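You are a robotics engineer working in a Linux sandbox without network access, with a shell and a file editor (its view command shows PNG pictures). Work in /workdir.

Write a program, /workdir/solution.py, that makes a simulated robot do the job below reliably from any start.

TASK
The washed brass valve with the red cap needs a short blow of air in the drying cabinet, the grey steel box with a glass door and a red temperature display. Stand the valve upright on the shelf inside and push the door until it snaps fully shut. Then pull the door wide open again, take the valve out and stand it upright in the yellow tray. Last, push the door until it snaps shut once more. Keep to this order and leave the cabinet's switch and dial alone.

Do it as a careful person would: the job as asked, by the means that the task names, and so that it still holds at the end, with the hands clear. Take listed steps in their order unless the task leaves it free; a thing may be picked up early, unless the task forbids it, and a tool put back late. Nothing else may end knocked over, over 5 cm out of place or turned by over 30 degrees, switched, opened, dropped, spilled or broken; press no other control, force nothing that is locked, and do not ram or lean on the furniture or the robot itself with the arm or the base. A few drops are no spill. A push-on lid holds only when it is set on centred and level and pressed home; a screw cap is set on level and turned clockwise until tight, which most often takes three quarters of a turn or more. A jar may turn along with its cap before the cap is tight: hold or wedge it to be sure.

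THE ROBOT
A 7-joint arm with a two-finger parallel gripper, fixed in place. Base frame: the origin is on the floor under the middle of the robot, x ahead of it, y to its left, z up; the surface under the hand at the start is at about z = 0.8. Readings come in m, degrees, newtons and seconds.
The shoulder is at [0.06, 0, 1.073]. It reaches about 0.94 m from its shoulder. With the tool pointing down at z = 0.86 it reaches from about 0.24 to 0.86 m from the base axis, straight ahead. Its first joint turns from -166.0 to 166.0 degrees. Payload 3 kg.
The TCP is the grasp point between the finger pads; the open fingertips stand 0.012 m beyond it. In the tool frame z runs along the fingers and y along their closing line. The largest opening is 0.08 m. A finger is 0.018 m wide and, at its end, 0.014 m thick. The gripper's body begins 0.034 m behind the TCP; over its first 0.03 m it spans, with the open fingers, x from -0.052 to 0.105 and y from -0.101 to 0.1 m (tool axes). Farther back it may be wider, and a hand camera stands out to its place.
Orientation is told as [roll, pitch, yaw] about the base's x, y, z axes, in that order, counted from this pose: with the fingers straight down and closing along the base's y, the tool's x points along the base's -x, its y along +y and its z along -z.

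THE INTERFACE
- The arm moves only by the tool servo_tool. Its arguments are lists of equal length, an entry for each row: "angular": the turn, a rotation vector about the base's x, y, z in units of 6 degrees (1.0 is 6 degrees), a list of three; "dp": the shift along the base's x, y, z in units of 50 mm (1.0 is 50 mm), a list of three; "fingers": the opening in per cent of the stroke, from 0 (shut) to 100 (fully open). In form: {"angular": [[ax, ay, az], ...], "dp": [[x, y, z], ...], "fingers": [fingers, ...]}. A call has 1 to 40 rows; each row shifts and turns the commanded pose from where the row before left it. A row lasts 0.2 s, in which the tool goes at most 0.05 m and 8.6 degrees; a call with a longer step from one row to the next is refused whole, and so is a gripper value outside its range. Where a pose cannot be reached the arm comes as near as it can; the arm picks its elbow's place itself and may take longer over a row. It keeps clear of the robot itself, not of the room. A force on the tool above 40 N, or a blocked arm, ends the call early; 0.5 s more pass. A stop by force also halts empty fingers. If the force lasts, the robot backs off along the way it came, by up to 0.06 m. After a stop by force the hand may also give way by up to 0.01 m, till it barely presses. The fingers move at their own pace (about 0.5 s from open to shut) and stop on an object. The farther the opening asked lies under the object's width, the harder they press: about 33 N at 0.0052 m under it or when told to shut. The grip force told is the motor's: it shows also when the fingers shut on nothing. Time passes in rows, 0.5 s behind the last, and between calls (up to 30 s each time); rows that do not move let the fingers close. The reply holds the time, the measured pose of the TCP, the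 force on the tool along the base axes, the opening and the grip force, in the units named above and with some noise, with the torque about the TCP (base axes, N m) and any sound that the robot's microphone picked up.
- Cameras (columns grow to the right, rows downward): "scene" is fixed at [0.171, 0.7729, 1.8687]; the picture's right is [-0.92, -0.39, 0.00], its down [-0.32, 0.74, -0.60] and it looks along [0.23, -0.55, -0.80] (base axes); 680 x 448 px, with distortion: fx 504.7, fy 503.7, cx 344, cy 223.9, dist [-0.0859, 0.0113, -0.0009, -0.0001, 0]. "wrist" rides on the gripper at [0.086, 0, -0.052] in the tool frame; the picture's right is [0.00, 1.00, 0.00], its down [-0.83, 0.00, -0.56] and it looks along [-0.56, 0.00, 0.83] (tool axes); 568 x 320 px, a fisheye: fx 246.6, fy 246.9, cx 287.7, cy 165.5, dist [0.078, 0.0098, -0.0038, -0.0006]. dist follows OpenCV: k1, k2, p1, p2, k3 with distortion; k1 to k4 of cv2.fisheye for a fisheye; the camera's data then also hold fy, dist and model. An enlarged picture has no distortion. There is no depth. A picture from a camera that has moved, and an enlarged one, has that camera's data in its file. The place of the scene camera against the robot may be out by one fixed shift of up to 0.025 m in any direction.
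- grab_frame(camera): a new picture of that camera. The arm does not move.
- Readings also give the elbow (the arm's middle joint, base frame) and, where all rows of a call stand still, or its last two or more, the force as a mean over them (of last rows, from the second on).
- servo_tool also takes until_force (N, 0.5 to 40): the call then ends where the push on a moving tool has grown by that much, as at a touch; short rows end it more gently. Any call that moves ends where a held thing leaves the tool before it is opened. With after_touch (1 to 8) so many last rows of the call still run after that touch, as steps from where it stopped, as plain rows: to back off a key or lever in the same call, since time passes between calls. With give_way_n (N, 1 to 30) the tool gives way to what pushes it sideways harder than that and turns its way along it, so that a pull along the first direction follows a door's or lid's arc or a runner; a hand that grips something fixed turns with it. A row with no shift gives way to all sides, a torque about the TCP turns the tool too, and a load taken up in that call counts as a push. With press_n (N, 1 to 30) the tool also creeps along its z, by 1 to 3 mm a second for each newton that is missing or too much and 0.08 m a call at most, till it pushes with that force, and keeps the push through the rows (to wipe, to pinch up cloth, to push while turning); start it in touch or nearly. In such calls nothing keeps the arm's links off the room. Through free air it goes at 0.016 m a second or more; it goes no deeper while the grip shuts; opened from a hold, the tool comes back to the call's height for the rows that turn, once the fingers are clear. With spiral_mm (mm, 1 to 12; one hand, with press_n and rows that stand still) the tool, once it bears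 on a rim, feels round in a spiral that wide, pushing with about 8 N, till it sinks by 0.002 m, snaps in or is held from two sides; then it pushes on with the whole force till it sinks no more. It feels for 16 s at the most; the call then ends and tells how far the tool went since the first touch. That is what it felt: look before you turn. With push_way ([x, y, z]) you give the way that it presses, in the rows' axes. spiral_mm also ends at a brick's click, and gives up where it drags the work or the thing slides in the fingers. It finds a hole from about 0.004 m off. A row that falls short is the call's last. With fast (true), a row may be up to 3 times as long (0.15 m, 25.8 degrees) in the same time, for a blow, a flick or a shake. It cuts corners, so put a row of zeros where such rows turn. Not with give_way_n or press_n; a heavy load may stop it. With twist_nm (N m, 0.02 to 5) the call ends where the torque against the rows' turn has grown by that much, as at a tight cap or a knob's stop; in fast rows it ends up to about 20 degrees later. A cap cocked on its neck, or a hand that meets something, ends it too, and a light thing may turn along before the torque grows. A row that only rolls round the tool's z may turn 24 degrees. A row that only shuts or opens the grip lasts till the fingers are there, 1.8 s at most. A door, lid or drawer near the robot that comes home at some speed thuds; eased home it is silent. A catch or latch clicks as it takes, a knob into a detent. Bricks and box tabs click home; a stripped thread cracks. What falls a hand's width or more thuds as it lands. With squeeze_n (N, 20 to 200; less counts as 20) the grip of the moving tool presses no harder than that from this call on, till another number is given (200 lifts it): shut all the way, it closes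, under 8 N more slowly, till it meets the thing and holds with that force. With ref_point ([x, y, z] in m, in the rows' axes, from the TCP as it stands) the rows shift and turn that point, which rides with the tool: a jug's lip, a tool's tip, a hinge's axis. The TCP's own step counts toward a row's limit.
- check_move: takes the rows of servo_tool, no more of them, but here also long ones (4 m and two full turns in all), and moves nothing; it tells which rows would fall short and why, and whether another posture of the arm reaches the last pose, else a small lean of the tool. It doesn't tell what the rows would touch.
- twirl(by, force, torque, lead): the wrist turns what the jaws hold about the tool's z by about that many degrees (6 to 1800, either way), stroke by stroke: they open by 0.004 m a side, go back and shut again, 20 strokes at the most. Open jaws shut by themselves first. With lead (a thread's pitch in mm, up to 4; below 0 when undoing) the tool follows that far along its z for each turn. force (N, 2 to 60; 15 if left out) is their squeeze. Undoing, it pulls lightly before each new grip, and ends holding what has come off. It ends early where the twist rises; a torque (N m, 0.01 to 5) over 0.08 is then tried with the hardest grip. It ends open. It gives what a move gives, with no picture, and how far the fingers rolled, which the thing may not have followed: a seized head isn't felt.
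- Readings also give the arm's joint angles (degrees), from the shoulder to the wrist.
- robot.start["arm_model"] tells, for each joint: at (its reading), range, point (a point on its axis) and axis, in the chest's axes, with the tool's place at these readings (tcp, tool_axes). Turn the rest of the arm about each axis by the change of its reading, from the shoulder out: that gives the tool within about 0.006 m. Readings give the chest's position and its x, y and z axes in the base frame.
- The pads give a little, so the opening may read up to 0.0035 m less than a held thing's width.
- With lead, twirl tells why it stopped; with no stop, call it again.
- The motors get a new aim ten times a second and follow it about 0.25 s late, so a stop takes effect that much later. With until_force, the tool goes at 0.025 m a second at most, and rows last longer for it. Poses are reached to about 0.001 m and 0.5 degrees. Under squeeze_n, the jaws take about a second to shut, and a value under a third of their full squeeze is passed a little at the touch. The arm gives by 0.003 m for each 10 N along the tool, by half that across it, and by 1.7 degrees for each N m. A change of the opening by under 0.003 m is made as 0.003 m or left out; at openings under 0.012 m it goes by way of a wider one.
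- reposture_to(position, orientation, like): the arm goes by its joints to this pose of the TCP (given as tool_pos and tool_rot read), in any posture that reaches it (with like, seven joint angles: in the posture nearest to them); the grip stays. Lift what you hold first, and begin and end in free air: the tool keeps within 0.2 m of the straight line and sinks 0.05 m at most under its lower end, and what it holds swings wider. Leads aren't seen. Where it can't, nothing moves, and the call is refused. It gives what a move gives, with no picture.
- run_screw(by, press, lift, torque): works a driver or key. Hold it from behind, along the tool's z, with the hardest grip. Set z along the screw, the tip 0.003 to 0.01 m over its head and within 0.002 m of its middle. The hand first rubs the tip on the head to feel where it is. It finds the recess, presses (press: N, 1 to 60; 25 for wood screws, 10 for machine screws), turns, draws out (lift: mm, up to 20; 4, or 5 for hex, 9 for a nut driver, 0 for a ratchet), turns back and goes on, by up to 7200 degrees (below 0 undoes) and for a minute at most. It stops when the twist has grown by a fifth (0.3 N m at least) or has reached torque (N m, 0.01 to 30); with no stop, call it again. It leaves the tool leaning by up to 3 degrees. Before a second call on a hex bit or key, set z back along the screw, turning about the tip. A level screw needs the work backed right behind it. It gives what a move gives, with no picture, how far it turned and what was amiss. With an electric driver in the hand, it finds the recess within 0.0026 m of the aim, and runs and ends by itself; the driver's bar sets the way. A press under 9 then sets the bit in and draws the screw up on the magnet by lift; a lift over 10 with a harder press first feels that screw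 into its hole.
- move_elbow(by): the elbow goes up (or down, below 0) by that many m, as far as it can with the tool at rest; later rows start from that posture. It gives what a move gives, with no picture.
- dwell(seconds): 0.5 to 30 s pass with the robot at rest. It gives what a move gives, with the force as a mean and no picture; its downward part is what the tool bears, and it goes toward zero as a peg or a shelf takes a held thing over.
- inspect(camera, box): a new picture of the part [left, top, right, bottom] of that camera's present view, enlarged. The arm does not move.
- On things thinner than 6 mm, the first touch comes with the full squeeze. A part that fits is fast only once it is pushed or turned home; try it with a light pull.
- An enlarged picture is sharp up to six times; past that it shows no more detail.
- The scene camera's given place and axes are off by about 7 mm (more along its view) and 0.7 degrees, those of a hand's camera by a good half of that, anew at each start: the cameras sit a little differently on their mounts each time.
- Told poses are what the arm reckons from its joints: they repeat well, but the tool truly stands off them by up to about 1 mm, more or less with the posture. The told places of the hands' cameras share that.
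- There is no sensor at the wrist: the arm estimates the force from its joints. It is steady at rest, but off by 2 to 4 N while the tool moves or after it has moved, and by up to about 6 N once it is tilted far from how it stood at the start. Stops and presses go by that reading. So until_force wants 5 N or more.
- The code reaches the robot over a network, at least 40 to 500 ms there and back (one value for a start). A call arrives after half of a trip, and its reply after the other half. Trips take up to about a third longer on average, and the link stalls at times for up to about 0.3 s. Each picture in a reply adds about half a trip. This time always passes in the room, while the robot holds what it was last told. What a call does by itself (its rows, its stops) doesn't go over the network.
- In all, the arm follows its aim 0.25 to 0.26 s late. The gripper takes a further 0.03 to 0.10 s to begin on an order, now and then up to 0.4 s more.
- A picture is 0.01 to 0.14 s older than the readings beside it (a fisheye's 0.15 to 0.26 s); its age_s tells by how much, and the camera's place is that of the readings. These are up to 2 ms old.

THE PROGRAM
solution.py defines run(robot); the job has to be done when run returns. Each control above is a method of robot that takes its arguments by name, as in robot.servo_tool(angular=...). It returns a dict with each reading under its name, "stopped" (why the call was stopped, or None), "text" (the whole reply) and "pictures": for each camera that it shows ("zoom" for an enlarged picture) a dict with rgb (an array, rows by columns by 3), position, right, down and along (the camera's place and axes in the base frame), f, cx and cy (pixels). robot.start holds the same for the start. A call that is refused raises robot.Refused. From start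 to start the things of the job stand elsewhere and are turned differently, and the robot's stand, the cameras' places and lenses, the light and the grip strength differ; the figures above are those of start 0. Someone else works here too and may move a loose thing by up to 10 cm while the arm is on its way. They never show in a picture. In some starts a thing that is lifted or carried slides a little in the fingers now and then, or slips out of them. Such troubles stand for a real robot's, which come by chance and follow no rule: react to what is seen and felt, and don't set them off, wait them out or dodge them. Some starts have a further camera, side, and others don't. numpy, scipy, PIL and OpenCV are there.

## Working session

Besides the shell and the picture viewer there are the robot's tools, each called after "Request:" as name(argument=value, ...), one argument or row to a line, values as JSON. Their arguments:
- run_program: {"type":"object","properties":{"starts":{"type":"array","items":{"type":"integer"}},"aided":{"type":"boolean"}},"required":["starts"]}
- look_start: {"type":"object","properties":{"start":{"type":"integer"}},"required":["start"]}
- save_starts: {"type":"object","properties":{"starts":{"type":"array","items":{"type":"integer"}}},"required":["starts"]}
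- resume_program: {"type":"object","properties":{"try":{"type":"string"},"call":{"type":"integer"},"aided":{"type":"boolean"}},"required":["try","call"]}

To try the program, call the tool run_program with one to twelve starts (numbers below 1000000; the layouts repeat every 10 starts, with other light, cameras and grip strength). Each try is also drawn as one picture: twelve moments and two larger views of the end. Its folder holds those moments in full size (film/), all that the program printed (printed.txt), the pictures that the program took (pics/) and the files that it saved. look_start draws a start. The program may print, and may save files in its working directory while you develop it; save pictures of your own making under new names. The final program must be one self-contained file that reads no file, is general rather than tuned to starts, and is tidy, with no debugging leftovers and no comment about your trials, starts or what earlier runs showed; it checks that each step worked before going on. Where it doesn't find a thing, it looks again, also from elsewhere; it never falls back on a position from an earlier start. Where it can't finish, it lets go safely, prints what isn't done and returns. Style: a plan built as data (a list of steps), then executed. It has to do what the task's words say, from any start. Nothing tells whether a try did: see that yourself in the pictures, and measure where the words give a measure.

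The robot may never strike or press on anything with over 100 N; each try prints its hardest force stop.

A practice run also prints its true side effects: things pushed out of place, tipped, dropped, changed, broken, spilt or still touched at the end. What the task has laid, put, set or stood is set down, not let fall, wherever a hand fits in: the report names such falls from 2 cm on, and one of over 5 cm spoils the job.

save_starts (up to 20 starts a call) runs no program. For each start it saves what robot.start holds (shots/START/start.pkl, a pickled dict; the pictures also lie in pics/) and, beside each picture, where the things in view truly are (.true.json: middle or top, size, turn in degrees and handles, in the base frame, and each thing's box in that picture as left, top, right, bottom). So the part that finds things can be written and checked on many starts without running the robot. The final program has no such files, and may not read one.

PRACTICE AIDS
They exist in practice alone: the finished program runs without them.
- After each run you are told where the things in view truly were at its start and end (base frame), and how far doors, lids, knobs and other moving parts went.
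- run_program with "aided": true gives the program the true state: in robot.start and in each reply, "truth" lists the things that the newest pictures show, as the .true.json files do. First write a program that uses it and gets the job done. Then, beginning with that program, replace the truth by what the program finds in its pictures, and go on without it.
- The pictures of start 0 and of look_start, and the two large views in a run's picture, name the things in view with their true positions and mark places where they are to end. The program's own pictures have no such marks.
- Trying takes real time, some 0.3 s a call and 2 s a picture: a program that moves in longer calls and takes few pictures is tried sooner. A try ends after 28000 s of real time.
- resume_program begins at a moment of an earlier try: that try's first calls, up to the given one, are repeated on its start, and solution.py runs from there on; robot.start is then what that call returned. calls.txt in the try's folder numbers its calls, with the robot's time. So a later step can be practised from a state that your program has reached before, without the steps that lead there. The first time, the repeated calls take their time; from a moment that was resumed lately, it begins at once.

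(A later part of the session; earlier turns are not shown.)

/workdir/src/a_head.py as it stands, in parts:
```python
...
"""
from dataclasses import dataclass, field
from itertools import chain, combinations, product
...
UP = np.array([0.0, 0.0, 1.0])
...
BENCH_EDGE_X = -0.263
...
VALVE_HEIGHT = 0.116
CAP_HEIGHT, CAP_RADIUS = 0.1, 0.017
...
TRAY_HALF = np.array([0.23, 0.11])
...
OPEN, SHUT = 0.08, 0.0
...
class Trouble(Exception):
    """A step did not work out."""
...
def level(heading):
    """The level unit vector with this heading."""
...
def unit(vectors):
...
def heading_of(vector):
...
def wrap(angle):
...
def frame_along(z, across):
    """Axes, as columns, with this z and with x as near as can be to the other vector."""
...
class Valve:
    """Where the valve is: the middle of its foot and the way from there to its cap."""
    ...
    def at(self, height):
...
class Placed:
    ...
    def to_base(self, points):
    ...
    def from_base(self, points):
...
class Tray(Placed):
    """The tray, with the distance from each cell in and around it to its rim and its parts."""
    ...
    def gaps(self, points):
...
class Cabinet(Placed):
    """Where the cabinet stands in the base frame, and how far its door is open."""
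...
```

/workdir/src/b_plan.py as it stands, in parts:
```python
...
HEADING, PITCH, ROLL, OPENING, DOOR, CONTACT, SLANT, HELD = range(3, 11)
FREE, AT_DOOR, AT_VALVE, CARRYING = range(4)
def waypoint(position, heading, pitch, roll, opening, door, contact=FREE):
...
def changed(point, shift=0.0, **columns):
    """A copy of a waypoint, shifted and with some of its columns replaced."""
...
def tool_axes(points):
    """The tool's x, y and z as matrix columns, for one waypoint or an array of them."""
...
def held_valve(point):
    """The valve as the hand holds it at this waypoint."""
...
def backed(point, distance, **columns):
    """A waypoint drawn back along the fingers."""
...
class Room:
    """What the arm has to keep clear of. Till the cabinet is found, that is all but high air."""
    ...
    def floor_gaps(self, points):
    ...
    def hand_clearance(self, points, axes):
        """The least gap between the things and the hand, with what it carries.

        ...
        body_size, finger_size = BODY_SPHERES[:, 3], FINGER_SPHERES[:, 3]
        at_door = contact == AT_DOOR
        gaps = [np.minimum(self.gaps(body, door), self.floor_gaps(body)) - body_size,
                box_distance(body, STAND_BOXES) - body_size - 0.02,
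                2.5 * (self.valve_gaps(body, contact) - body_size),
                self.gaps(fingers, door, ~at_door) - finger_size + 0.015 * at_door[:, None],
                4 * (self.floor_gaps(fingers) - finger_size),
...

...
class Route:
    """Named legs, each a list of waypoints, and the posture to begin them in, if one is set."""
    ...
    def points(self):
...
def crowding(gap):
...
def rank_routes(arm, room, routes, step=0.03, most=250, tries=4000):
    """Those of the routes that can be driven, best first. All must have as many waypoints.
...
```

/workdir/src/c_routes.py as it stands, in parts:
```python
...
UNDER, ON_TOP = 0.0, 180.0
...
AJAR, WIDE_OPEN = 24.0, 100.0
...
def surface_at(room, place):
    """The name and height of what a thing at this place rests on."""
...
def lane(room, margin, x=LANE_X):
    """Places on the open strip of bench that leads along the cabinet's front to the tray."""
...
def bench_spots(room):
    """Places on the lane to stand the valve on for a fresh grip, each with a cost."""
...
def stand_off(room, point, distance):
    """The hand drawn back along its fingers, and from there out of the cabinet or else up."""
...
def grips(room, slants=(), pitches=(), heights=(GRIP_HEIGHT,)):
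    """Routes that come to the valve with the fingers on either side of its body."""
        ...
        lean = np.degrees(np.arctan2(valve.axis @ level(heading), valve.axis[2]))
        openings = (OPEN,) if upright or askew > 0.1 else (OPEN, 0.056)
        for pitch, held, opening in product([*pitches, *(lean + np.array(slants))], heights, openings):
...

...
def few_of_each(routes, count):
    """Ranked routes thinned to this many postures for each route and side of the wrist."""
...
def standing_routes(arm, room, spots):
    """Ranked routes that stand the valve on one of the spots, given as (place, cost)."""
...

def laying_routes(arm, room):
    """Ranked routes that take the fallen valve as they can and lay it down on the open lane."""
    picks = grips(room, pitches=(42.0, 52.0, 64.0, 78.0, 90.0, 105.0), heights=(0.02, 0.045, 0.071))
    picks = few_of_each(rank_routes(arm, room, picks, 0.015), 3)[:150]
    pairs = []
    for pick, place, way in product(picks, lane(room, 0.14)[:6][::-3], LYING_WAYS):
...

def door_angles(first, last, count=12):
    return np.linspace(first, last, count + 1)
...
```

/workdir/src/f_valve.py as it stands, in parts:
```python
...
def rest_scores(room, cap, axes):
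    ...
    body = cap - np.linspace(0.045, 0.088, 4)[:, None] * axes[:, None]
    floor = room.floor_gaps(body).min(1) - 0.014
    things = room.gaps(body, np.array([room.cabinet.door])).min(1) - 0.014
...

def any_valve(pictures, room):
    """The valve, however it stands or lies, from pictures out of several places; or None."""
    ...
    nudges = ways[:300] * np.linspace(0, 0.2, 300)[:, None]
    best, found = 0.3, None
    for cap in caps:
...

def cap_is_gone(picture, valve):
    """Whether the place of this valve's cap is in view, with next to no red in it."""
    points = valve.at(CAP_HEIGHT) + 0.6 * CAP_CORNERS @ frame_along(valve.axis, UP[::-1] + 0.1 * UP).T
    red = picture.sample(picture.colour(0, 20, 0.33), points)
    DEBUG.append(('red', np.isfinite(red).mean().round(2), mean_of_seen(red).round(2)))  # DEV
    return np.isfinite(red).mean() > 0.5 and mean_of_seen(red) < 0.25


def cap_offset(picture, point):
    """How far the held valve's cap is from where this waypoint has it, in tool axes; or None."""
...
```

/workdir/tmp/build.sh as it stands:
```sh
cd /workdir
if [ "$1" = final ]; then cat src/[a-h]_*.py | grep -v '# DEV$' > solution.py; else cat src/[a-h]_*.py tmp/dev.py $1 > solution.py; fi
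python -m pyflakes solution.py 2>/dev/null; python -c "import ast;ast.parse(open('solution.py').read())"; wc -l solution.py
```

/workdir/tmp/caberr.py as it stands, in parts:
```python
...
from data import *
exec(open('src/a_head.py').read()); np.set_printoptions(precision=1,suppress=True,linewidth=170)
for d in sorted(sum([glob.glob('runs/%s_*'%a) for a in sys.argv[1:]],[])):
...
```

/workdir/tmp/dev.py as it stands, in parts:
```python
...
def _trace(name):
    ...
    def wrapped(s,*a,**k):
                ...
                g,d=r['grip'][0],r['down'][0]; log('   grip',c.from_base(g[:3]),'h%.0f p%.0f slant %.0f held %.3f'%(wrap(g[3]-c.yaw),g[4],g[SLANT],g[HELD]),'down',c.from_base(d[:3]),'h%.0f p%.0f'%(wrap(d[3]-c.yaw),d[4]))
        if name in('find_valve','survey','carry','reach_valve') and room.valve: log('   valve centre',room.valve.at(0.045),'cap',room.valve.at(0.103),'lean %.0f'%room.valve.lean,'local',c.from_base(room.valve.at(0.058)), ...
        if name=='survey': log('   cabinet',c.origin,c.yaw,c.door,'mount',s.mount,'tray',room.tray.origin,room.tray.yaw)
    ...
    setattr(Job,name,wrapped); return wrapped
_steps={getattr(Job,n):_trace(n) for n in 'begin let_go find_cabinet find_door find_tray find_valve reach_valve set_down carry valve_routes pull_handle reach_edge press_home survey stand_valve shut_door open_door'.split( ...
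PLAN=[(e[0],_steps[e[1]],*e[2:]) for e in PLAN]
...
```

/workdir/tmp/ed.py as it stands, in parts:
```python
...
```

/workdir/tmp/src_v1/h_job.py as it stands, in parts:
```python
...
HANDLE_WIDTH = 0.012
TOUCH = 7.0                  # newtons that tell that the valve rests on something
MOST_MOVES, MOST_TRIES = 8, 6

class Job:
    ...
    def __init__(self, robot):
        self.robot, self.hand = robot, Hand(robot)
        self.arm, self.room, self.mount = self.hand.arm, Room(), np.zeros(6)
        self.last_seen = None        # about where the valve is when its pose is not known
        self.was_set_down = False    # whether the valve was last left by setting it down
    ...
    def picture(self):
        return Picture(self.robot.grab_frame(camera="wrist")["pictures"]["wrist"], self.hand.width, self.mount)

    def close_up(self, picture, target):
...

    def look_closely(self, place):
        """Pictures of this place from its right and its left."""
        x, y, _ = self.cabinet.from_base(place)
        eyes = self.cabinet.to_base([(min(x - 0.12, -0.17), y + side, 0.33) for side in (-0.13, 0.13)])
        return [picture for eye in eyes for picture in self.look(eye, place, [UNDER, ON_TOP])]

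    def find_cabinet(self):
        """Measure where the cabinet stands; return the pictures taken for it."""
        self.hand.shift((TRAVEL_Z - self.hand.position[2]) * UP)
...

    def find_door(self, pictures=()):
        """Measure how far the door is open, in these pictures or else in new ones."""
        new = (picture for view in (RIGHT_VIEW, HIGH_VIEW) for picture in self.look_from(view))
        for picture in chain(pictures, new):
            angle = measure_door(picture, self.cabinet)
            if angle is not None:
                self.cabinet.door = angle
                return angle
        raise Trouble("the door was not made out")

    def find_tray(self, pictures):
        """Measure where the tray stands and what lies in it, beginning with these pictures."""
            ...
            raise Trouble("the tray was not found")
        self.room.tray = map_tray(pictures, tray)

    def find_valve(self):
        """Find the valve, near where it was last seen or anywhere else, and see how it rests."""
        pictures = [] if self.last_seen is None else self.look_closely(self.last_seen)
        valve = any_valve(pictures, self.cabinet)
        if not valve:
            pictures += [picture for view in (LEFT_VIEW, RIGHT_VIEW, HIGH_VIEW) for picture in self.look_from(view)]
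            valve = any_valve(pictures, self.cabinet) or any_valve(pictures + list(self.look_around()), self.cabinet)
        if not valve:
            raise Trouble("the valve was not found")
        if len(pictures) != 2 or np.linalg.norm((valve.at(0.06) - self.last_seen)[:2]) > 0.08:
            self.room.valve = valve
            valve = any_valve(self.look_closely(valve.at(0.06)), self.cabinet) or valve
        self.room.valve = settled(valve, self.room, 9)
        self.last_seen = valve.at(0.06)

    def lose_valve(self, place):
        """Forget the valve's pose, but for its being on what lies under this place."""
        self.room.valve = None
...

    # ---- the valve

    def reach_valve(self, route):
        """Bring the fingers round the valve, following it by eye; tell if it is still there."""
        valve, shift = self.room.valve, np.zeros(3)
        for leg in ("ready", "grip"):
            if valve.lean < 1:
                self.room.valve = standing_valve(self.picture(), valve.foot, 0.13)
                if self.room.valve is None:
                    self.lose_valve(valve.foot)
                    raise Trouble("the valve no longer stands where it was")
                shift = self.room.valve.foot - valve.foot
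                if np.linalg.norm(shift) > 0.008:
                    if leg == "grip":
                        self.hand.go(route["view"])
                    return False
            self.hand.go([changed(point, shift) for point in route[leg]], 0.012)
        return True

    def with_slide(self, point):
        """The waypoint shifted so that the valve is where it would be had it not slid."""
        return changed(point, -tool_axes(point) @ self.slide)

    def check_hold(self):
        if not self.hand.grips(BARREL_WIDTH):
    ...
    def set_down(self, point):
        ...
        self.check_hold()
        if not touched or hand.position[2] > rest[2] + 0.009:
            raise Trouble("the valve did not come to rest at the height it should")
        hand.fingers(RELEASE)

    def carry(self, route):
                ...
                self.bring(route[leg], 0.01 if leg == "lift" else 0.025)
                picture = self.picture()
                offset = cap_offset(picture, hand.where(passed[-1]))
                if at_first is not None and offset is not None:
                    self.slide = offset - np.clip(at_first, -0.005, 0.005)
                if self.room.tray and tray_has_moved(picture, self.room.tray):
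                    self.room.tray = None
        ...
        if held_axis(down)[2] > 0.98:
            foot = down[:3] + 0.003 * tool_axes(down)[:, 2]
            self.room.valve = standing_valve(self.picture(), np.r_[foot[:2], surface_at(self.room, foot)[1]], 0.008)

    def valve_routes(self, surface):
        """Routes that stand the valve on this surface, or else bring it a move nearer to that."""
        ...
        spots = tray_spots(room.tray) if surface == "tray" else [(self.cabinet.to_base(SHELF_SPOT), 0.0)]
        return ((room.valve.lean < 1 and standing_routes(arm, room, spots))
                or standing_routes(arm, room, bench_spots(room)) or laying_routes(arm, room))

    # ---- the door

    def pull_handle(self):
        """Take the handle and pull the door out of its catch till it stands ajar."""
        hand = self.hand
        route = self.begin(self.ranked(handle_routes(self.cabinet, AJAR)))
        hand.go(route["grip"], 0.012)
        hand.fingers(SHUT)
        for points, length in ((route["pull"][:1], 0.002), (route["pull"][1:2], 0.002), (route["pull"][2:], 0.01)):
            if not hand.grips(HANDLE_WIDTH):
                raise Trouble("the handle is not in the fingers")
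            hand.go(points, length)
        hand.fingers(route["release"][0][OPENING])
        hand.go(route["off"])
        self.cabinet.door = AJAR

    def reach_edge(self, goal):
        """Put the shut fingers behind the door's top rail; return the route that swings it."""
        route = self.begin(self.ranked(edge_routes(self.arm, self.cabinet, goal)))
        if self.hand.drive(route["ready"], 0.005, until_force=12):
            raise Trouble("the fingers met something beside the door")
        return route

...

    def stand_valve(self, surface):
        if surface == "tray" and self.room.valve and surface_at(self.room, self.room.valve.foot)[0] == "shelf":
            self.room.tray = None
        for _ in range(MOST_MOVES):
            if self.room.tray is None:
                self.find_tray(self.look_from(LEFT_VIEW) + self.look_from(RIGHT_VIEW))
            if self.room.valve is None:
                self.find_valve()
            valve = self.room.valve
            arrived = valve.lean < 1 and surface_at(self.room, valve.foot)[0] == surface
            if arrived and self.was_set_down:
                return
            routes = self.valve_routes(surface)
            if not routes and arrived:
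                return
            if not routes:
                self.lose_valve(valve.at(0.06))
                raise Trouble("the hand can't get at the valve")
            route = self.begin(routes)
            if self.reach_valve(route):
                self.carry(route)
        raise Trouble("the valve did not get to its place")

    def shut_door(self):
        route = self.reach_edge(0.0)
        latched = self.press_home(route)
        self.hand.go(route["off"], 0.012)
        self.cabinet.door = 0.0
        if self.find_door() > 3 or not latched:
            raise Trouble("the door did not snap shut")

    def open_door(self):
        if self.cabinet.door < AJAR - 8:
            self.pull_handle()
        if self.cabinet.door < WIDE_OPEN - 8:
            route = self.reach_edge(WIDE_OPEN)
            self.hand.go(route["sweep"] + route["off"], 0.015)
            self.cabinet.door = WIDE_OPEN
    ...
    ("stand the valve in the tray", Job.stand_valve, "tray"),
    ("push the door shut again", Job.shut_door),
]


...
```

```bash
cd /workdir && python - <<'E'
exec(open('tmp/ed.py').read())
sub('f_valve.py','''    points = valve.at(CAP_HEIGHT) + 0.6 * CAP_CORNERS @ frame_along(valve.axis, UP[::-1] + 0.1 * UP).T
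    red = picture.sample(picture.colour(0, 20, 0.33), points)
''','''    red = picture.sample(picture.colour(0, 20, 0.33), valve.at(CAP_HEIGHT) + 0.5 * CAP_CORNERS)
''')
sub('f_valve.py',"mean_of_seen(red) < 0.25","mean_of_seen(red) < 0.2")
f='h_job.py'
sub(f,"MOST_MOVES, MOST_TRIES = 8, 6","MOST_MOVES, MOST_TRIES = 15, 6")
sub(f,'''        self.arm, self.room, self.mount = self.hand.arm, Room(), np.zeros(6)
''','''        self.arm, self.room = self.hand.arm, Room()
        self.mount, self.tray_hue = np.zeros(6), None
''')
sub(f,'''        return Picture(self.robot.grab_frame(camera="wrist")["pictures"]["wrist"], self.hand.width, self.mount)
''','''        reply = self.robot.grab_frame(camera="wrist")
        return Picture(reply["pictures"]["wrist"], self.hand.width, self.mount, self.tray_hue)
''')
between(f,'    def look_closely(','    def find_cabinet','''    def look_closely(self, place):
        """Pictures of this place from its right, its left and farther back."""
        x, y, _ = self.cabinet.from_base(place)
        near = min(x - 0.1, -0.15)
        eyes = self.cabinet.to_base([(near, y - 0.13, 0.34), (near, y + 0.13, 0.34), (near - 0.16, y, 0.28)])
        return [picture for eye in eyes for picture in self.look(eye, place, [UNDER, ON_TOP])]

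''')
between(f,'    def find_door(','    def find_tray','''    def find_door(self, pictures=()):
        """Measure how far the door is open, in these pictures or else in new ones."""
        new = (picture for view in (RIGHT_VIEW, HIGH_VIEW) for picture in self.look_from(view))
        angle = measure_door(chain(pictures, new), self.cabinet)
        if angle is None:
            raise Trouble("the door was not made out")
        self.cabinet.door = angle
        return angle

''')
sub(f,'''        self.room.tray = map_tray(pictures, tray)
''','''        self.room.tray, self.tray_hue = map_tray(pictures, tray), pictures[-1].tray_hue
''')
between(f,'    def find_valve(','    def lose_valve','''    def find_valve(self):
        """Find the valve, near where it was last seen or anywhere else, and see how it rests."""
        room = self.room
        pictures = [] if self.last_seen is None else self.look_closely(self.last_seen)
        valve = any_valve(pictures, room)
        seen_well = valve and np.linalg.norm((valve.at(0.06) - self.last_seen)[:2]) < 0.11
        if not valve:
            pictures += chain(*map(self.look_from, (LEFT_VIEW, RIGHT_VIEW, HIGH_VIEW)))
            valve = any_valve(pictures, room) or any_valve(pictures + list(self.look_around()), room)
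        if not valve:
            raise Trouble("the valve was not found")
        if not seen_well:
            room.valve = valve
            valve = any_valve(self.look_closely(valve.at(0.06)), room) or valve
        room.valve = settled(valve, room, 9)

''')
between(f,'    def lose_valve(','    # ---- the valve','''    def lose_valve(self, place=None):
        """Forget the valve's pose, but for its being on what lies under this place or its old one."""
        if place is None and self.room.valve:
            place = self.room.valve.at(0.06)
        if place is not None:
            self.last_seen = np.r_[place[:2], surface_at(self.room, place)[1] + 0.03]
        self.room.valve = None

''')
between(f,'    def reach_valve(','    def with_slide','''    def reach_valve(self, route):
        """Bring the fingers round the valve, following it by eye; tell if it is still there."""
        valve, shift = self.room.valve, np.zeros(3)
        for leg in ("ready", "grip"):
            picture = self.picture()
            if valve.lean < 1:
                now = standing_valve(picture, valve.foot, 0.13)
            else:
                now = None if cap_is_gone(picture, valve) else valve
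            if now is None:
                self.room.mishaps.append(route[leg][0])
                raise Trouble("the valve is no longer where it was")
            self.room.valve, shift = now, now.foot - valve.foot
            if np.linalg.norm(shift) > 0.008:
                self.hand.go(route["view"])
                return False
            if self.hand.drive([changed(route[leg][0], shift)], 0.005, until_force=FEEL):
                self.room.mishaps.append(route[leg][0])
                raise Trouble("the hand met something on its way to the valve")
        return True

''')
sub(f,"TOUCH = 7.0                  # newtons that tell that the valve rests on something","TOUCH, FEEL = 7.0, 12.0      # newtons that tell that the valve is borne, or that the hand is blocked")
sub(f,"route[\"ready\"], 0.005, until_force=12)","route[\"ready\"], 0.005, until_force=FEEL)")
sub(f,'''        if not touched or hand.position[2] > rest[2] + 0.009:
''','''        if not touched or hand.position[2] > rest[2] + 0.009:
            self.room.mishaps.append(point)
''')
sub(f,'''                picture = self.picture()
                offset = cap_offset(picture, hand.where(passed[-1]))
''','''                picture, here = self.picture(), hand.where(passed[-1])
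                offset = cap_offset(picture, here)
''')
sub(f,"tray_has_moved(picture, self.room.tray):","tray_has_moved(picture, self.room.tray, held_valve(here)):")
sub(f,"foot = down[:3] + 0.003 * tool_axes(down)[:, 2]\n            self.room.valve = standing_valve(self.picture(), np.r_[foot[:2], surface_at(self.room, foot)[1]], 0.008)",
      "self.room.valve = standing_valve(self.picture(), held_valve(down).foot, 0.008)")
sub(f,'''        return ((room.valve.lean < 1 and standing_routes(arm, room, spots))
''','''        known_well = min(room.valve.lean, abs(room.valve.lean - 90)) < 0.1
        return ((known_well and standing_routes(arm, room, spots))
''')
between(f,'    def pull_handle(','    def reach_edge','''    def pull_handle(self):
        """Take the handle and pull the door out of its catch till it stands ajar."""
        hand, cabinet = self.hand, self.cabinet
        route = self.begin(self.ranked(handle_routes(cabinet, AJAR)))
        if hand.drive(route["grip"], 0.005, until_force=FEEL):
            self.room.mishaps.append(route["grip"][0])
            raise Trouble("the hand met something on its way to the handle")
        hand.fingers(SHUT)
        # The handle draws the hand to where it truly is.
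        aside = hand.axes[:, 1] * (hand.axes[:, 1] @ (hand.position - route["grip"][0][:3]))
        for point in route["pull"]:
            if not hand.grips(HANDLE_WIDTH):
                raise Trouble("the handle is not in the fingers")
            if hand.drive([changed(point, aside)], 0.002 if point[DOOR] < 5 else 0.01):
                raise Trouble("the door does not follow the pull")
            cabinet.door = point[DOOR]
        hand.fingers(route["release"][0][OPENING])
        hand.go([changed(route["off"][0], aside)])

''')
sub(f,"        valve = any_valve(pictures, self.cabinet)\n        if valve and settled","        valve = any_valve(pictures, self.room)\n        if valve and settled")
between(f,'    def stand_valve(','    def shut_door','''    def stand_valve(self, surface):
        room = self.room
        if surface == "tray" and room.valve and surface_at(room, room.valve.foot)[0] == "shelf":
            room.tray = None
        for _ in range(MOST_MOVES):
            if room.tray is None:
                self.find_tray(self.look_from(LEFT_VIEW) + self.look_from(RIGHT_VIEW))
            if room.valve is None:
                self.find_valve()
            arrived = room.valve.lean < 1 and surface_at(room, room.valve.foot)[0] == surface
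            if arrived and self.was_set_down:
                return
            routes = self.valve_routes(surface)
            if not routes and arrived:
                return
            if not routes:
                raise Trouble("the hand can't get at the valve")
            route = self.begin(routes)
            try:
                if self.reach_valve(route):
                    self.carry(route)
            except Trouble as trouble:
                print(f"Looking for the valve again: {trouble}.")
                self.recover(Job.stand_valve)
        raise Trouble("the valve did not get to its place")

    def check_valve(self, surface):
        valve = self.room.valve
        if valve:
            eye = valve.at(0.36) - 0.15 * unit((valve.foot - self.arm.shoulder) * [1, 1, 0])
            pictures = self.look(eye, valve.at(CAP_HEIGHT), [UNDER, ON_TOP])
            if any(standing_valve(picture, valve.foot, 0.01) for picture in pictures):
                return
        self.lose_valve()
        self.stand_valve(surface)

''')
sub(f,'''            self.find_door()


PLAN''','''            self.find_door()
        elif self.cabinet:
            self.lose_valve()


PLAN''')
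sub(f,'''    ("push the door shut again", Job.shut_door),
''','''    ("push the door shut again", Job.shut_door),
    ("see that the valve still stands in the tray", Job.check_valve, "tray"),
''')
s=open('tmp/dev.py').read().replace("survey stand_valve shut_door","survey stand_valve check_valve shut_door"); open('tmp/dev.py','w').write(s)
E
cat > tmp/v6.py <<'E'
exec(open('tmp/scene.py').read())
def state(d,f):
    S=pickle.load(open(f,'rb')); return Room(Cabinet(*S['cabinet']),S['tray'] and Tray(*S['tray'][:2],S['tray'][2].astype(float))),S['mount']
for d in sorted(sum([glob.glob('runs/%s*'%a) for a in sys.argv[1:]],[])):
    P=loadrun(d)
    for f in sorted(glob.glob(d+'/state_*_find_valve.pkl')):
        n=int(f.split('_')[-3]); room,m=state(d,f); k=max(i for i,p in enumerate(P) if p['n']<=n); ps=[]
        while k>=0 and P[k]['tag']=='look_closely/look' and len(ps)<3: ps.insert(0,P[k]); k-=1
        hue=Picture([p for p in P if p['tag']=='find_tray/look'][0]['pic'],.08,m).tray_hue
        G=[Picture(p['pic'],p['width'],m,hue) for p in ps]; DEBUG.clear(); v=any_valve(G,room)
        t=[thing(p,'relief valve') for p in ps if thing(p,'relief valve')]; c=[thing(p,'setting cap') for p in ps if thing(p,'setting cap')]
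        if not(v and t and c): print(d[-3:],n,'none',len(ps),DEBUG); continue
        ta=unit(np.array(c[-1]['centre'])-t[-1]['centre']); w=settled(v,room,9)
        print(d[-3:],n,len(ps),'centre err',(w.at(0.045)-t[-1]['centre'])*1000,'axis err %.0f -> %.0f'%tuple(np.degrees(np.arccos(min(1,x.axis@ta))) for x in (v,w)),'lean %.0f'%w.lean,[x[-2:] for x in DEBUG],end=' ')
        k=max(i for i,p in enumerate(P) if p['n']<=n)+1; DEBUG.clear()
        while k<len(P) and P[k]['tag'].endswith(('reach_valve','carry')) and len(DEBUG)<1: cap_is_gone(Picture(P[k]['pic'],P[k]['width'],m,hue),w); k+=1
        print(DEBUG)
E
python tmp/v6.py 009 | sed 's/np.float..//g'
```

```text
103 57 3 centre err [ 1.403 -2.851 -0.219] axis err 1 -> 1 lean 84 [((0.83), (1.37))] []
103 71 3 centre err [-0.589 -2.299 -1.042] axis err 2 -> 1 lean 90 [((0.81), (8.36)), ((0.93), (0.92))] [('red', (0.77), (0.0))]
103 91 2 centre err [-2.334 -1.532 -1.042] axis err 2 -> 1 lean 90 [((0.97), (1.61))] [('red', (0.77), (1.0))]
103 119 3 centre err [-1.49  -2.57  -1.042] axis err 0 -> 1 lean 90 [((0.97), (1.61))] [('red', (0.86), (0.0))]
103 151 2 centre err [-1.968 -1.296 -1.042] axis err 2 -> 2 lean 90 [((0.94), (1.27))] [('red', (1.0), (0.0))]
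105 56 3 centre err [ 0.538 -1.574 -1.457] axis err 2 -> 1 lean 90 [((1.04), (2.01))] []
105 69 3 centre err [ 1.132 -1.618 -1.457] axis err 2 -> 1 lean 90 [((1.06), (1.19))] [('red', (0.73), (0.96))]
105 90 2 centre err [ 0.064 -1.312 -1.457] axis err 2 -> 1 lean 90 [((1.03), (1.7))] [('red', (0.73), (0.95))]
109 132 2 centre err [ 0.324 -1.638 -1.863] axis err 3 -> 2 lean 90 [((0.94), (1.42))] [('red', (1.0), (0.8))]
109 165 2 centre err [-0.862  0.052 -1.863] axis err 5 -> 2 lean 90 [((0.94), (1.39))] [('red', (1.0), (0.84))]
109 198 2 centre err [ 0.3   -1.248 -1.863] axis err 3 -> 1 lean 90 [((0.97), (1.38))] []
109 213 3 centre err [-19.6    -7.851  27.286] axis err 30 -> 30 lean 116 [((0.8), (1.86))] []
109 221 3 centre err [-0.661 -2.447 -1.863] axis err 5 -> 2 lean 90 [((0.78), (1.08)), ((0.14), (3.51))] []
110 55 3 centre err [ 1.755 -0.124 -1.147] axis err 3 -> 1 lean 90 [((1.0), (1.61))] [('red', (0.73), (0.0))]
110 82 2 centre err [ 3.728 -1.326 -1.147] axis err 0 -> 1 lean 90 [((0.98), (1.46))] []
```

```bash
cd /workdir && cat tmp/mont.py && python - <<'E'
exec(open('tmp/scene.py').read())
from mont import mont
ims=[];lab=[]
for d,n in(('103',119),('103',151),('110',55),('103',91),('109',213),('109',221)):
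    P=loadrun('runs/009_start'+d); k=max(i for i,p in enumerate(P) if p['n']<=n)+(1 if n<200 else 0)
    ims.append(P[k]['pic']['rgb'][...,::-1].copy()); lab.append(d+' %d '%P[k]['n']+P[k]['tag'])
cv2.imwrite('tmp/m.png',mont(ims,3,labels=lab))
E
```

```text
import cv2, numpy as np, sys
def mont(ims, cols, w=None, labels=None):
    H=max(i.shape[0] for i in ims); W=max(i.shape[1] for i in ims)
    rows=(len(ims)+cols-1)//cols
    out=np.zeros((rows*H,cols*W,3),np.uint8)
    for k,i in enumerate(ims):
        r,c=divmod(k,cols)
        out[r*H:r*H+i.shape[0],c*W:c*W+i.shape[1]]=i
        if labels: cv2.putText(out,str(labels[k]),(c*W+5,r*H+20),0,0.6,(0,255,255),2)
    if w: out=cv2.resize(out,(w,int(out.shape[0]*w/out.shape[1])),interpolation=cv2.INTER_AREA)
    return out
if __name__=='__main__':
    cv2.imwrite(sys.argv[1],mont([cv2.imread(f) for f in sys.argv[3:]],int(sys.argv[2]),labels=[f[-28:] for f in sys.argv[3:]]))
```

View /workdir/tmp/m.png

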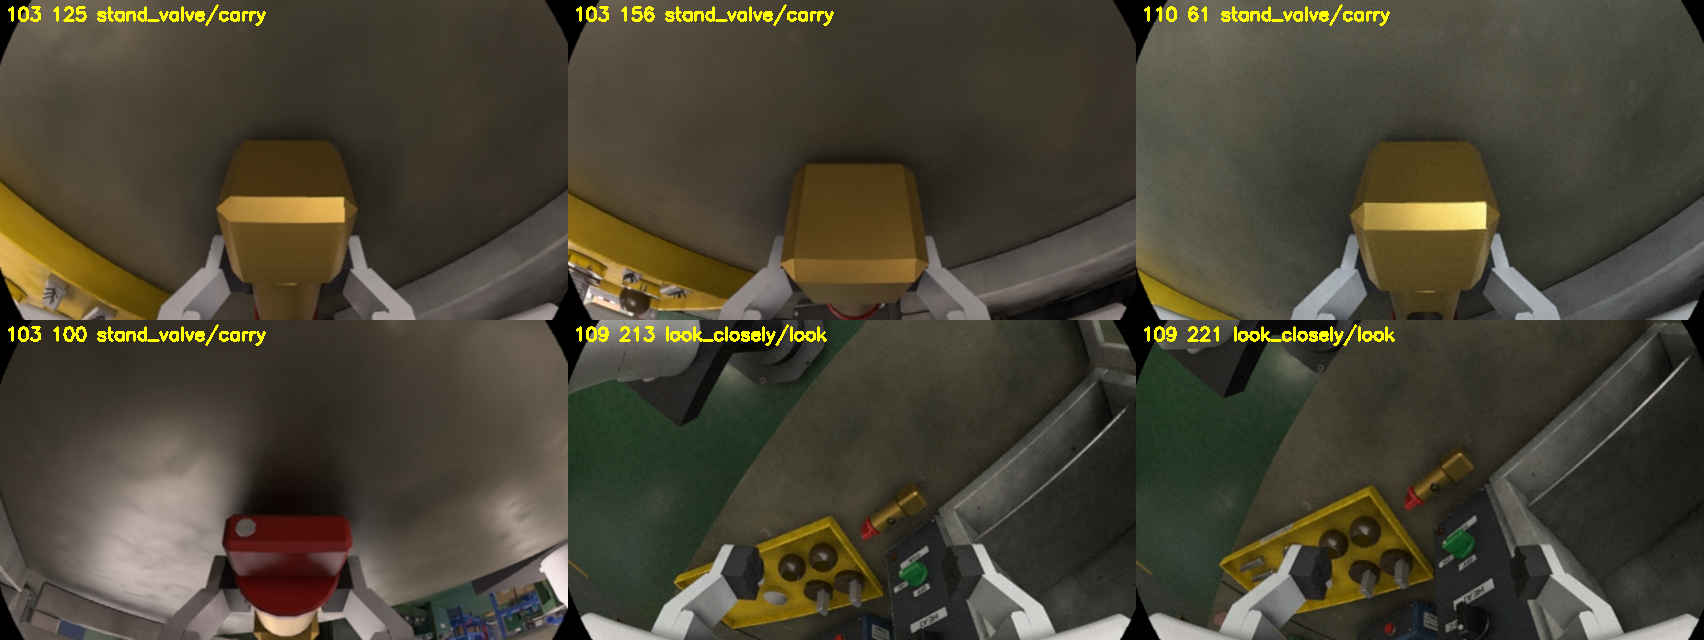

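```bash
cd /workdir && python - <<'E'
exec(open('tmp/ed.py').read())
between('f_valve.py','def cap_is_gone(','def cap_offset','''def valve_is_gone(picture, valve):
    """Whether the valve's place is in view, and shows neither brass nor red for the most part."""
    layer = np.nan_to_num(brass_layer(picture), nan=1.0)
    seen = picture.sample(layer, valve.at(np.linspace(0.008, CAP_HEIGHT, 24)[:, None]))
    DEBUG.append(('there', np.isfinite(seen).mean().round(2), mean_of_seen(seen).round(2)))  # DEV
    return np.isfinite(seen).mean() > 0.4 and mean_of_seen(seen) < 0.5


''')
sub('h_job.py','cap_is_gone','valve_is_gone')
between('f_valve.py','    floor = room.floor_gaps(body)','def any_valve','''    gaps = [np.abs(room.floor_gaps(body).min(1) - 0.014)]
    if room.tray is not None:
        gaps.append(np.abs(room.tray.gaps(body).min(1) - 0.014) + 0.005)
    return 0.15 * np.exp(-(np.min(gaps, 0) / 0.008) ** 2)


''')
sub('f_valve.py',"best, found = 0.3, None","best, found = 0.36, None")
sub('a_head.py','from dataclasses import dataclass, field','from dataclasses import dataclass, field, replace')
sub('c_routes.py','''def laying_routes(arm, room):
    """Ranked routes that take the fallen valve as they can and lay it down on the open lane."""
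    picks = grips(room, pitches=(42.0, 52.0, 64.0, 78.0, 90.0, 105.0), heights=(0.02, 0.045, 0.071))
    picks = few_of_each(rank_routes(arm, room, picks, 0.015), 3)[:150]
''','''def any_grips(room):
    return grips(room, pitches=(28.0, 42.0, 52.0, 64.0, 78.0, 90.0, 105.0), heights=(0.02, 0.045, 0.071))


def laying_routes(arm, room):
    """Ranked routes that take the fallen valve as they can and lay it down on the open lane."""
    picks = few_of_each(rank_routes(arm, room, any_grips(room), 0.015), 3)[:150]
''')
sub('c_routes.py','''def door_angles(''','''def dragged(valve, height, by):
    """Where the lying valve ends when it is drawn along at this height; its far part trails."""
    lead, axis, span = valve.at(height), valve.axis, 2 * height - VALVE_HEIGHT
    for _ in range(10):
        if abs(span) > 0.02:
            axis = unit(axis + by / 10 / span)
        lead = lead + by / 10
    return Valve(lead - height * axis, axis)


def raking_routes(arm, room):
    """Ranked routes that lay the shut fingers over the fallen valve and draw it where it is freer."""
    valve, door, routes = room.valve, room.cabinet.door, []
    for height, turn, length in product((0.02, 0.058, 0.08), (-125.0, -90.0, -55.0, 55.0, 90.0, 125.0),
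                                        (0.03, 0.06, 0.09)):
        heading = heading_of(valve.axis) + turn
        by = -length * level(heading)
        after = replace(room, valve=dragged(valve, height, by))
        body = after.valve.at(np.linspace(0.015, 0.1, 6)[None, :, None])
        weight = after.valve.at(0.045) + 0.01 * unit(by)
        borne = surface_at(room, weight) == surface_at(room, valve.at(0.045))
        free = min(room.gaps(body, np.array([door])).min(), room.floor_gaps(body).min()) > 0.01
        if not borne or not free or room.cabinet.from_base(weight)[0] < BENCH_EDGE_X + 0.06:
            continue
        holds = np.array([route["grip"][0] for route in any_grips(after)])
        cost = 4 * crowding(np.sort(after.hand_clearance(holds, tool_axes(holds)))[-8:].mean() / 2) + 4 * length
        for pitch in (26.0, 34.0, 45.0, 58.0):
            touch = waypoint(valve.at(height), heading, pitch, ON_TOP, SHUT, door, AT_VALVE)
            touch = changed(touch, tool_axes(touch) @ [0.024, 0.0, -0.003])
            ready = changed(touch, 0.02 * UP, contact=FREE)
            legs = {"view": [stand_off(room, ready, 0.04)[1]], "ready": [backed(ready, 0.04), ready],
                    "touch": [changed(touch, -0.003 * UP)], "rake": [changed(touch, by)],
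                    "off": [changed(touch, by + 0.035 * UP)]}
            routes.append(Route(legs, cost + abs(abs(turn) - 90) / 100 + abs(pitch - 45) / 60))
    return rank_routes(arm, room, routes, 0.01)


def door_angles(''')
sub('c_routes.py',"else (OPEN, 0.056)","else (OPEN, 0.06, 0.048)")
E
sed -i 's/cap_is_gone/valve_is_gone/' tmp/v6.py; python tmp/v6.py 009 | sed 's/np.float..//g' | cut -c1-150
cat > tmp/rec1.py <<'E'
exec(open('tmp/scene.py').read()); exec(open('tmp/fall.py').read())
part=int(sys.argv[1]); kind=sys.argv[2]; N=int(sys.argv[3]); from collections import Counter; C=Counter()
for k,room in list(scenes().items())[part::2]:
    c=room.cabinet; rng=np.random.default_rng(k)
    for n in range(N):
        room.valve=v=sample_fall(room,kind,rng); t=time.time(); story=[]
        for _ in range(4):
            rs=standing_routes(arm,room,bench_spots(room)); how='stand'
            if not rs: rs=laying_routes(arm,room); how='lay'
            if not rs: rs=raking_routes(arm,room); how='rake'
            if not rs: story.append('NONE'); break
            story.append(how)
            if how!='rake': break
            r=rs[0]; h=min((0.02,0.058,0.08),key=lambda h:np.linalg.norm(room.valve.at(h)-r['touch'][0][:3]))
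            room.valve=dragged(room.valve,h,(r['rake'][0]-r['touch'][0])[:3]*[1,1,0])
        C[' '.join(story)]+=1
        if story[-1] in('NONE','rake'): print(k,kind,n,say(room,v),'->',story,'%.0fs'%(time.time()-t),flush=True)
print(kind,dict(C))
E
(for k in bench shelf; do python tmp/rec1.py 0 $k 8; done > tmp/r0.txt 2>&1 &  for k in bench shelf; do python tmp/rec1.py 1 $k 8; done > tmp/r1.txt 2>&1; wait); cat tmp/r0.txt tmp/r1.txt
```

```text
103 57 3 centre err [ 1.883 -2.897 -3.457] axis err 2 -> 2 lean 81 [((0.89), (1.32))] []
103 71 3 centre err [-0.618 -2.305 -1.042] axis err 4 -> 1 lean 90 [((0.81), (8.36)), ((1.0), (0.92))] [('there', (0.96), (0.99))]
103 91 2 centre err [-2.304 -1.551 -1.042] axis err 3 -> 1 lean 90 [((1.04), (1.6))] [('there', (1.0), (0.94))]
103 119 3 centre err [-1.562 -2.563 -1.042] axis err 2 -> 1 lean 90 [((1.04), (1.6))] [('there', (1.0), (0.93))]
103 151 2 centre err [-2.046 -1.277 -1.042] axis err 3 -> 2 lean 90 [((1.01), (1.26))] [('there', (1.0), (0.89))]
105 56 3 centre err [ 0.566 -1.54  -1.457] axis err 3 -> 1 lean 90 [((1.1), (2.01))] []
105 69 3 centre err [ 1.768 -1.257 -1.457] axis err 4 -> 2 lean 90 [((1.13), (1.13))] [('there', (1.0), (0.93))]
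105 90 2 centre err [ 0.837 -1.172 -1.457] axis err 4 -> 2 lean 90 [((1.1), (1.65))] [('there', (1.0), (0.91))]
109 132 2 centre err [ 0.858 -1.357 -1.863] axis err 4 -> 2 lean 90 [((1.01), (1.39))] [('there', (1.0), (0.83))]
109 165 2 centre err [-0.601  0.161 -1.863] axis err 5 -> 2 lean 90 [((1.01), (1.37))] [('there', (1.0), (0.89))]
109 198 2 centre err [ 0.497 -1.123 -1.863] axis err 4 -> 1 lean 90 [((1.03), (1.36))] []
109 213 3 centre err [-1.218 -2.196 -1.863] axis err 5 -> 2 lean 90 [((0.85), (1.11))] []
109 221 3 centre err [-0.673 -2.394 -1.863] axis err 4 -> 1 lean 90 [((0.85), (1.08)), ((0.21), (3.53))] []
110 55 3 centre err [ 1.74   0.13  -1.147] axis err 3 -> 1 lean 90 [((1.06), (1.59))] [('there', (0.96), (0.82))]
110 82 2 centre err [ 3.751 -0.396 -1.147] axis err 3 -> 1 lean 90 [((1.04), (1.37))] []
6 bench 7 mid [-0.006 -0.463  0.017] way   98 lean 90 -> ['NONE'] 1s
bench {'stand': 27, 'lay': 11, 'rake lay': 1, 'NONE': 1}
shelf {'lay': 37, 'rake lay': 2, 'stand': 1}
3 bench 1 mid [-0.009 -0.458  0.017] way   99 lean 90 -> ['NONE'] 0s
3 bench 2 mid [-0.014 -0.502  0.017] way   92 lean 90 -> ['NONE'] 1s
9 bench 3 mid [-0.043 -0.44   0.017] way   74 lean 90 -> ['NONE'] 1s
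bench {'stand': 31, 'NONE': 3, 'lay': 5, 'rake stand': 1}
shelf {'lay': 37, 'rake lay': 2, 'rake rake lay': 1}
```

```bash
cd /workdir && cat > tmp/t.py <<'E'
exec(open('tmp/scene.py').read()); exec(open('tmp/fall.py').read())
S=scenes()
for k,mid,way in((6,(-0.006,-0.463),98),(3,(-0.009,-0.458),99),(9,(-0.043,-0.44),74),(9,(-0.035,-0.43),-90)):
    room=S[k]; c=room.cabinet; a=level(c.yaw+way); room.valve=Valve(c.to_base([*mid,0.017])-0.058*a,a)
    print(k,'tray corners',c.from_base(room.tray.to_base([[*(TRAY_HALF*s),0] for s in((1,1),(1,-1),(-1,-1),(-1,1))]))[:,:2].round(2).tolist())
    _r=rank_routes; got=[]
    def rank_routes(arm,room,routes,*a): got.extend(routes); return _r(arm,room,routes,*a)
    rs=raking_routes(arm,room); rank_routes=_r; print(len(got),len(rs))
    H=[room.hand_clearance(r.points(),tool_axes(r.points())) for r in got]
    for i in np.argsort([-h.min() for h in H])[:4]:
        r=got[i]; print('  ',c.from_base(r['touch'][0][:3]),'h%.0f p%.0f'%(wrap(r['touch'][0][3]-c.yaw),r['touch'][0][4]),H[i],'%.2f'%r.cost)
E
python tmp/t.py
```

```text
6 tray corners [[-0.25, -0.57], [-0.03, -0.56], [-0.01, -1.02], [-0.23, -1.03]]
92 0
   [ 0.007 -0.5    0.037] h8 p26 [ 0.032  0.032 -0.004 -0.004  0.01   0.026] 3.77
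   [ 0.007 -0.5    0.037] h8 p26 [ 0.032  0.032 -0.004 -0.004  0.01   0.032] 3.21
   [ 0.007 -0.5    0.037] h8 p26 [ 0.032  0.032 -0.004 -0.004  0.01   0.031] 2.98
   [-0.    -0.458  0.037] h43 p26 [ 0.011  0.011 -0.007 -0.007  0.01   0.006] 3.87
3 tray corners [[-0.28, -0.44], [-0.06, -0.43], [-0.03, -0.88], [-0.25, -0.9]]
28 0
   [ 0.005 -0.488  0.036] h44 p34 [ 0.019  0.019 -0.01  -0.01  -0.01   0.016] 5.31
   [-0.003 -0.453  0.037] h44 p26 [ 0.008  0.008 -0.012 -0.012 -0.01   0.002] 5.44
   [ 0.003 -0.49   0.037] h44 p26 [ 0.031  0.02  -0.004 -0.01  -0.012  0.02 ] 5.45
   [ 0.008 -0.494  0.036] h9 p34 [ 0.02   0.02  -0.013 -0.013 -0.005  0.017] 5.66
9 tray corners [[-0.11, -0.49], [0.1, -0.57], [-0.07, -1.0], [-0.27, -0.92]]
116 0
   [-0.029 -0.421  0.037] h-16 p26 [0.027 0.027 0.001 0.001 0.01  0.045] 2.15
   [-0.029 -0.421  0.037] h-16 p26 [0.027 0.027 0.001 0.001 0.01  0.021] 4.82
   [-0.029 -0.421  0.037] h-16 p26 [0.027 0.027 0.001 0.001 0.01  0.045] 2.69
   [-0.035 -0.442  0.037] h-16 p26 [ 0.033  0.033  0.004 -0.003  0.01   0.045] 2.66
9 tray corners [[-0.11, -0.49], [0.1, -0.57], [-0.07, -1.0], [-0.27, -0.92]]
124 0
   [-0.029 -0.396  0.037] h-35 p26 [0.028 0.028 0.    0.    0.01  0.022] 4.29
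   [-0.029 -0.396  0.037] h-35 p26 [0.028 0.028 0.    0.    0.01  0.045] 2.75
   [-0.029 -0.396  0.037] h-35 p26 [0.028 0.028 0.    0.    0.01  0.045] 2.50
   [-0.027 -0.392  0.037] h0 p26 [ 0.027  0.027 -0.    -0.     0.01   0.045] 2.28
```

```bash
cd /workdir && python - <<'E'
exec(open('tmp/ed.py').read())
sub('c_routes.py',"for pitch in (26.0, 34.0, 45.0, 58.0):","for pitch in (27.0, 32.0, 38.0, 46.0, 58.0):")
sub('c_routes.py',"[0.024, 0.0, -0.003]","[0.025, 0.0, -0.006]")
sub('c_routes.py','"touch": [changed(touch, -0.003 * UP)]','"touch": [touch]')
sub('c_routes.py','(-125.0, -90.0, -55.0, 55.0, 90.0, 125.0)','(-120.0, -105.0, -90.0, -75.0, -60.0, 60.0, 75.0, 90.0, 105.0, 120.0)')
sub('b_plan.py',"""                self.gaps(fingers, door, ~at_door) - finger_size + 0.015 * at_door[:, None],""","""                self.gaps(fingers, door, ~at_door) - finger_size + leeway[:, None],""")
sub('b_plan.py',"""        at_door = contact == AT_DOOR
""","""        at_door = contact == AT_DOOR
        leeway = 0.015 * at_door + 0.006 * (contact == AT_VALVE)
""")
E
python tmp/t.py | grep -v corners; (python tmp/rec1.py 0 tray 10 > tmp/r0.txt 2>&1 &  python tmp/rec1.py 1 tray 10 > tmp/r1.txt 2>&1; wait); cat tmp/r0.txt tmp/r1.txt
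```

```text
200 0
   [ 0.005 -0.498  0.042] h23 p27 [ 0.035  0.029 -0.001  0.005  0.003  0.025] 3.68
   [ 0.005 -0.5    0.042] h8 p27 [ 0.033  0.033 -0.002  0.003  0.013  0.033] 3.75
   [ 0.005 -0.5    0.042] h8 p27 [ 0.033  0.033 -0.002  0.003  0.013  0.032] 3.19
   [ 0.005 -0.5    0.042] h8 p27 [ 0.033  0.033 -0.002  0.003  0.013  0.031] 2.96
55 0
   [ 0.003 -0.49   0.041] h39 p32 [ 0.027  0.027 -0.006 -0.008 -0.008  0.023] 5.26
   [ 0.002 -0.492  0.042] h39 p27 [ 0.033  0.026 -0.002 -0.01  -0.008  0.021] 5.35
   [ 0.004 -0.492  0.041] h24 p32 [ 0.027  0.027 -0.006 -0.01  -0.005  0.023] 5.96
   [ 0.005 -0.494  0.041] h9 p32 [ 0.027  0.027 -0.006 -0.01  -0.005  0.023] 5.69
250 2015
   [-0.048 -0.48   0.042] h-31 p27 [0.04  0.04  0.005 0.005 0.013 0.034] 3.91
   [-0.048 -0.48   0.042] h-31 p27 [0.04  0.04  0.005 0.005 0.013 0.048] 3.38
   [-0.048 -0.48   0.042] h-31 p27 [0.04  0.04  0.005 0.005 0.013 0.048] 2.86
   [-0.037 -0.442  0.042] h-16 p27 [0.034 0.034 0.003 0.004 0.013 0.048] 2.64
255 0
   [-0.029 -0.394  0.042] h-15 p27 [0.03  0.03  0.    0.    0.013 0.03 ] 4.20
   [-0.029 -0.394  0.042] h-15 p27 [0.03  0.03  0.    0.    0.013 0.048] 2.28
   [-0.029 -0.394  0.042] h-15 p27 [0.03  0.03  0.    0.    0.013 0.048] 2.44
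   [-0.03  -0.395  0.042] h-30 p27 [0.03  0.03  0.    0.    0.013 0.03 ] 4.24
0 tray 0 mid [-0.07  -0.796  0.037] way  148 lean 74 -> ['NONE'] 3s
0 tray 1 mid [-0.014 -0.841  0.021] way  -29 lean 90 -> ['NONE'] 1s
0 tray 2 mid [-0.017 -0.751  0.037] way  146 lean 74 -> ['NONE'] 2s
0 tray 3 mid [ 0.036 -0.801  0.037] way   -3 lean 74 -> ['NONE'] 2s
0 tray 4 mid [-0.028 -0.831  0.021] way  129 lean 90 -> ['NONE'] 1s
0 tray 5 mid [ 0.065 -0.831  0.045] way  -35 lean 66 -> ['NONE'] 1s
0 tray 7 mid [ 0.001 -0.924  0.037] way -108 lean 74 -> ['NONE'] 2s
0 tray 8 mid [ 0.026 -0.765  0.045] way   96 lean 66 -> ['NONE'] 2s
6 tray 3 mid [ 0.036 -0.723  0.021] way    1 lean 90 -> ['NONE'] 3s
8 tray 0 mid [-0.101 -1.047  0.037] way -138 lean 74 -> ['NONE'] 2s
8 tray 1 mid [-0.132 -1.027  0.037] way -155 lean 74 -> ['NONE'] 2s
8 tray 2 mid [-0.089 -0.906  0.021] way  -12 lean 90 -> ['NONE'] 1s
8 tray 4 mid [-0.068 -0.985  0.021] way  -83 lean 90 -> ['NONE'] 1s
8 tray 5 mid [-0.064 -0.983  0.021] way -144 lean 90 -> ['NONE'] 1s
8 tray 7 mid [-0.05  -0.927  0.029] way   88 lean 82 -> ['NONE'] 2s
8 tray 8 mid [-0.047 -0.949  0.029] way   35 lean 82 -> ['NONE'] 2s
8 tray 9 mid [-0.02  -0.963  0.037] way  -44 lean 74 -> ['NONE'] 2s
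tray {'NONE': 17, 'rake stand': 3, 'rake rake stand': 1, 'stand': 25, 'lay': 4}
tray {'stand': 33, 'lay': 11, 'rake stand': 3, 'rake lay': 3}
```

```bash
cd /workdir && python - <<'E'
exec(open('tmp/ed.py').read())
f='h_job.py'
sub(f,'''    def valve_routes(self, surface):''','''    def rake(self, route):
        """Lay the shut fingers over the valve and draw it along."""
        hand, touch = self.hand, route["touch"][0]
        self.room.mishaps.append(touch)     # should the valve stay put, another way is tried
        if valve_is_gone(self.picture(), self.room.valve):
            raise Trouble("the valve is no longer where it was")
        if hand.drive(route["ready"], 0.005, until_force=FEEL):
            raise Trouble("the hand met something on its way to the valve")
        hand.drive([changed(touch, -0.004 * UP)], 0.001, until_force=TOUCH)
        hand.shift(route["rake"][0][:3] - touch[:3], 0.004, until_force=FEEL)
        self.lose_valve(hand.position)
        hand.shift(0.035 * UP, 0.01)
        self.let_go()

    def valve_routes(self, surface):''')
sub(f,'''                or standing_routes(arm, room, bench_spots(room)) or laying_routes(arm, room))''','''                or standing_routes(arm, room, bench_spots(room))
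                or laying_routes(arm, room) or raking_routes(arm, room))''')
sub(f,'''                if self.reach_valve(route):
                    self.carry(route)''','''                if "rake" in route.legs:
                    self.rake(route)
                elif self.reach_valve(route):
                    self.carry(route)''')
s=open('tmp/dev.py').read().replace("set_down carry","set_down carry rake").replace("""        if name in('find_valve',""","""            if 'rake' in r.legs: g=r['touch'][0]; log('   grip RAKE',c.from_base(g[:3]),'h%.0f p%.0f'%(wrap(g[3]-c.yaw),g[4]),'to',c.from_base(r['rake'][0][:3]))
        if name in('find_valve',""",1); open('tmp/dev.py','w').write(s)
E
sh tmp/build.sh
```

```text
1960 solution.py
```

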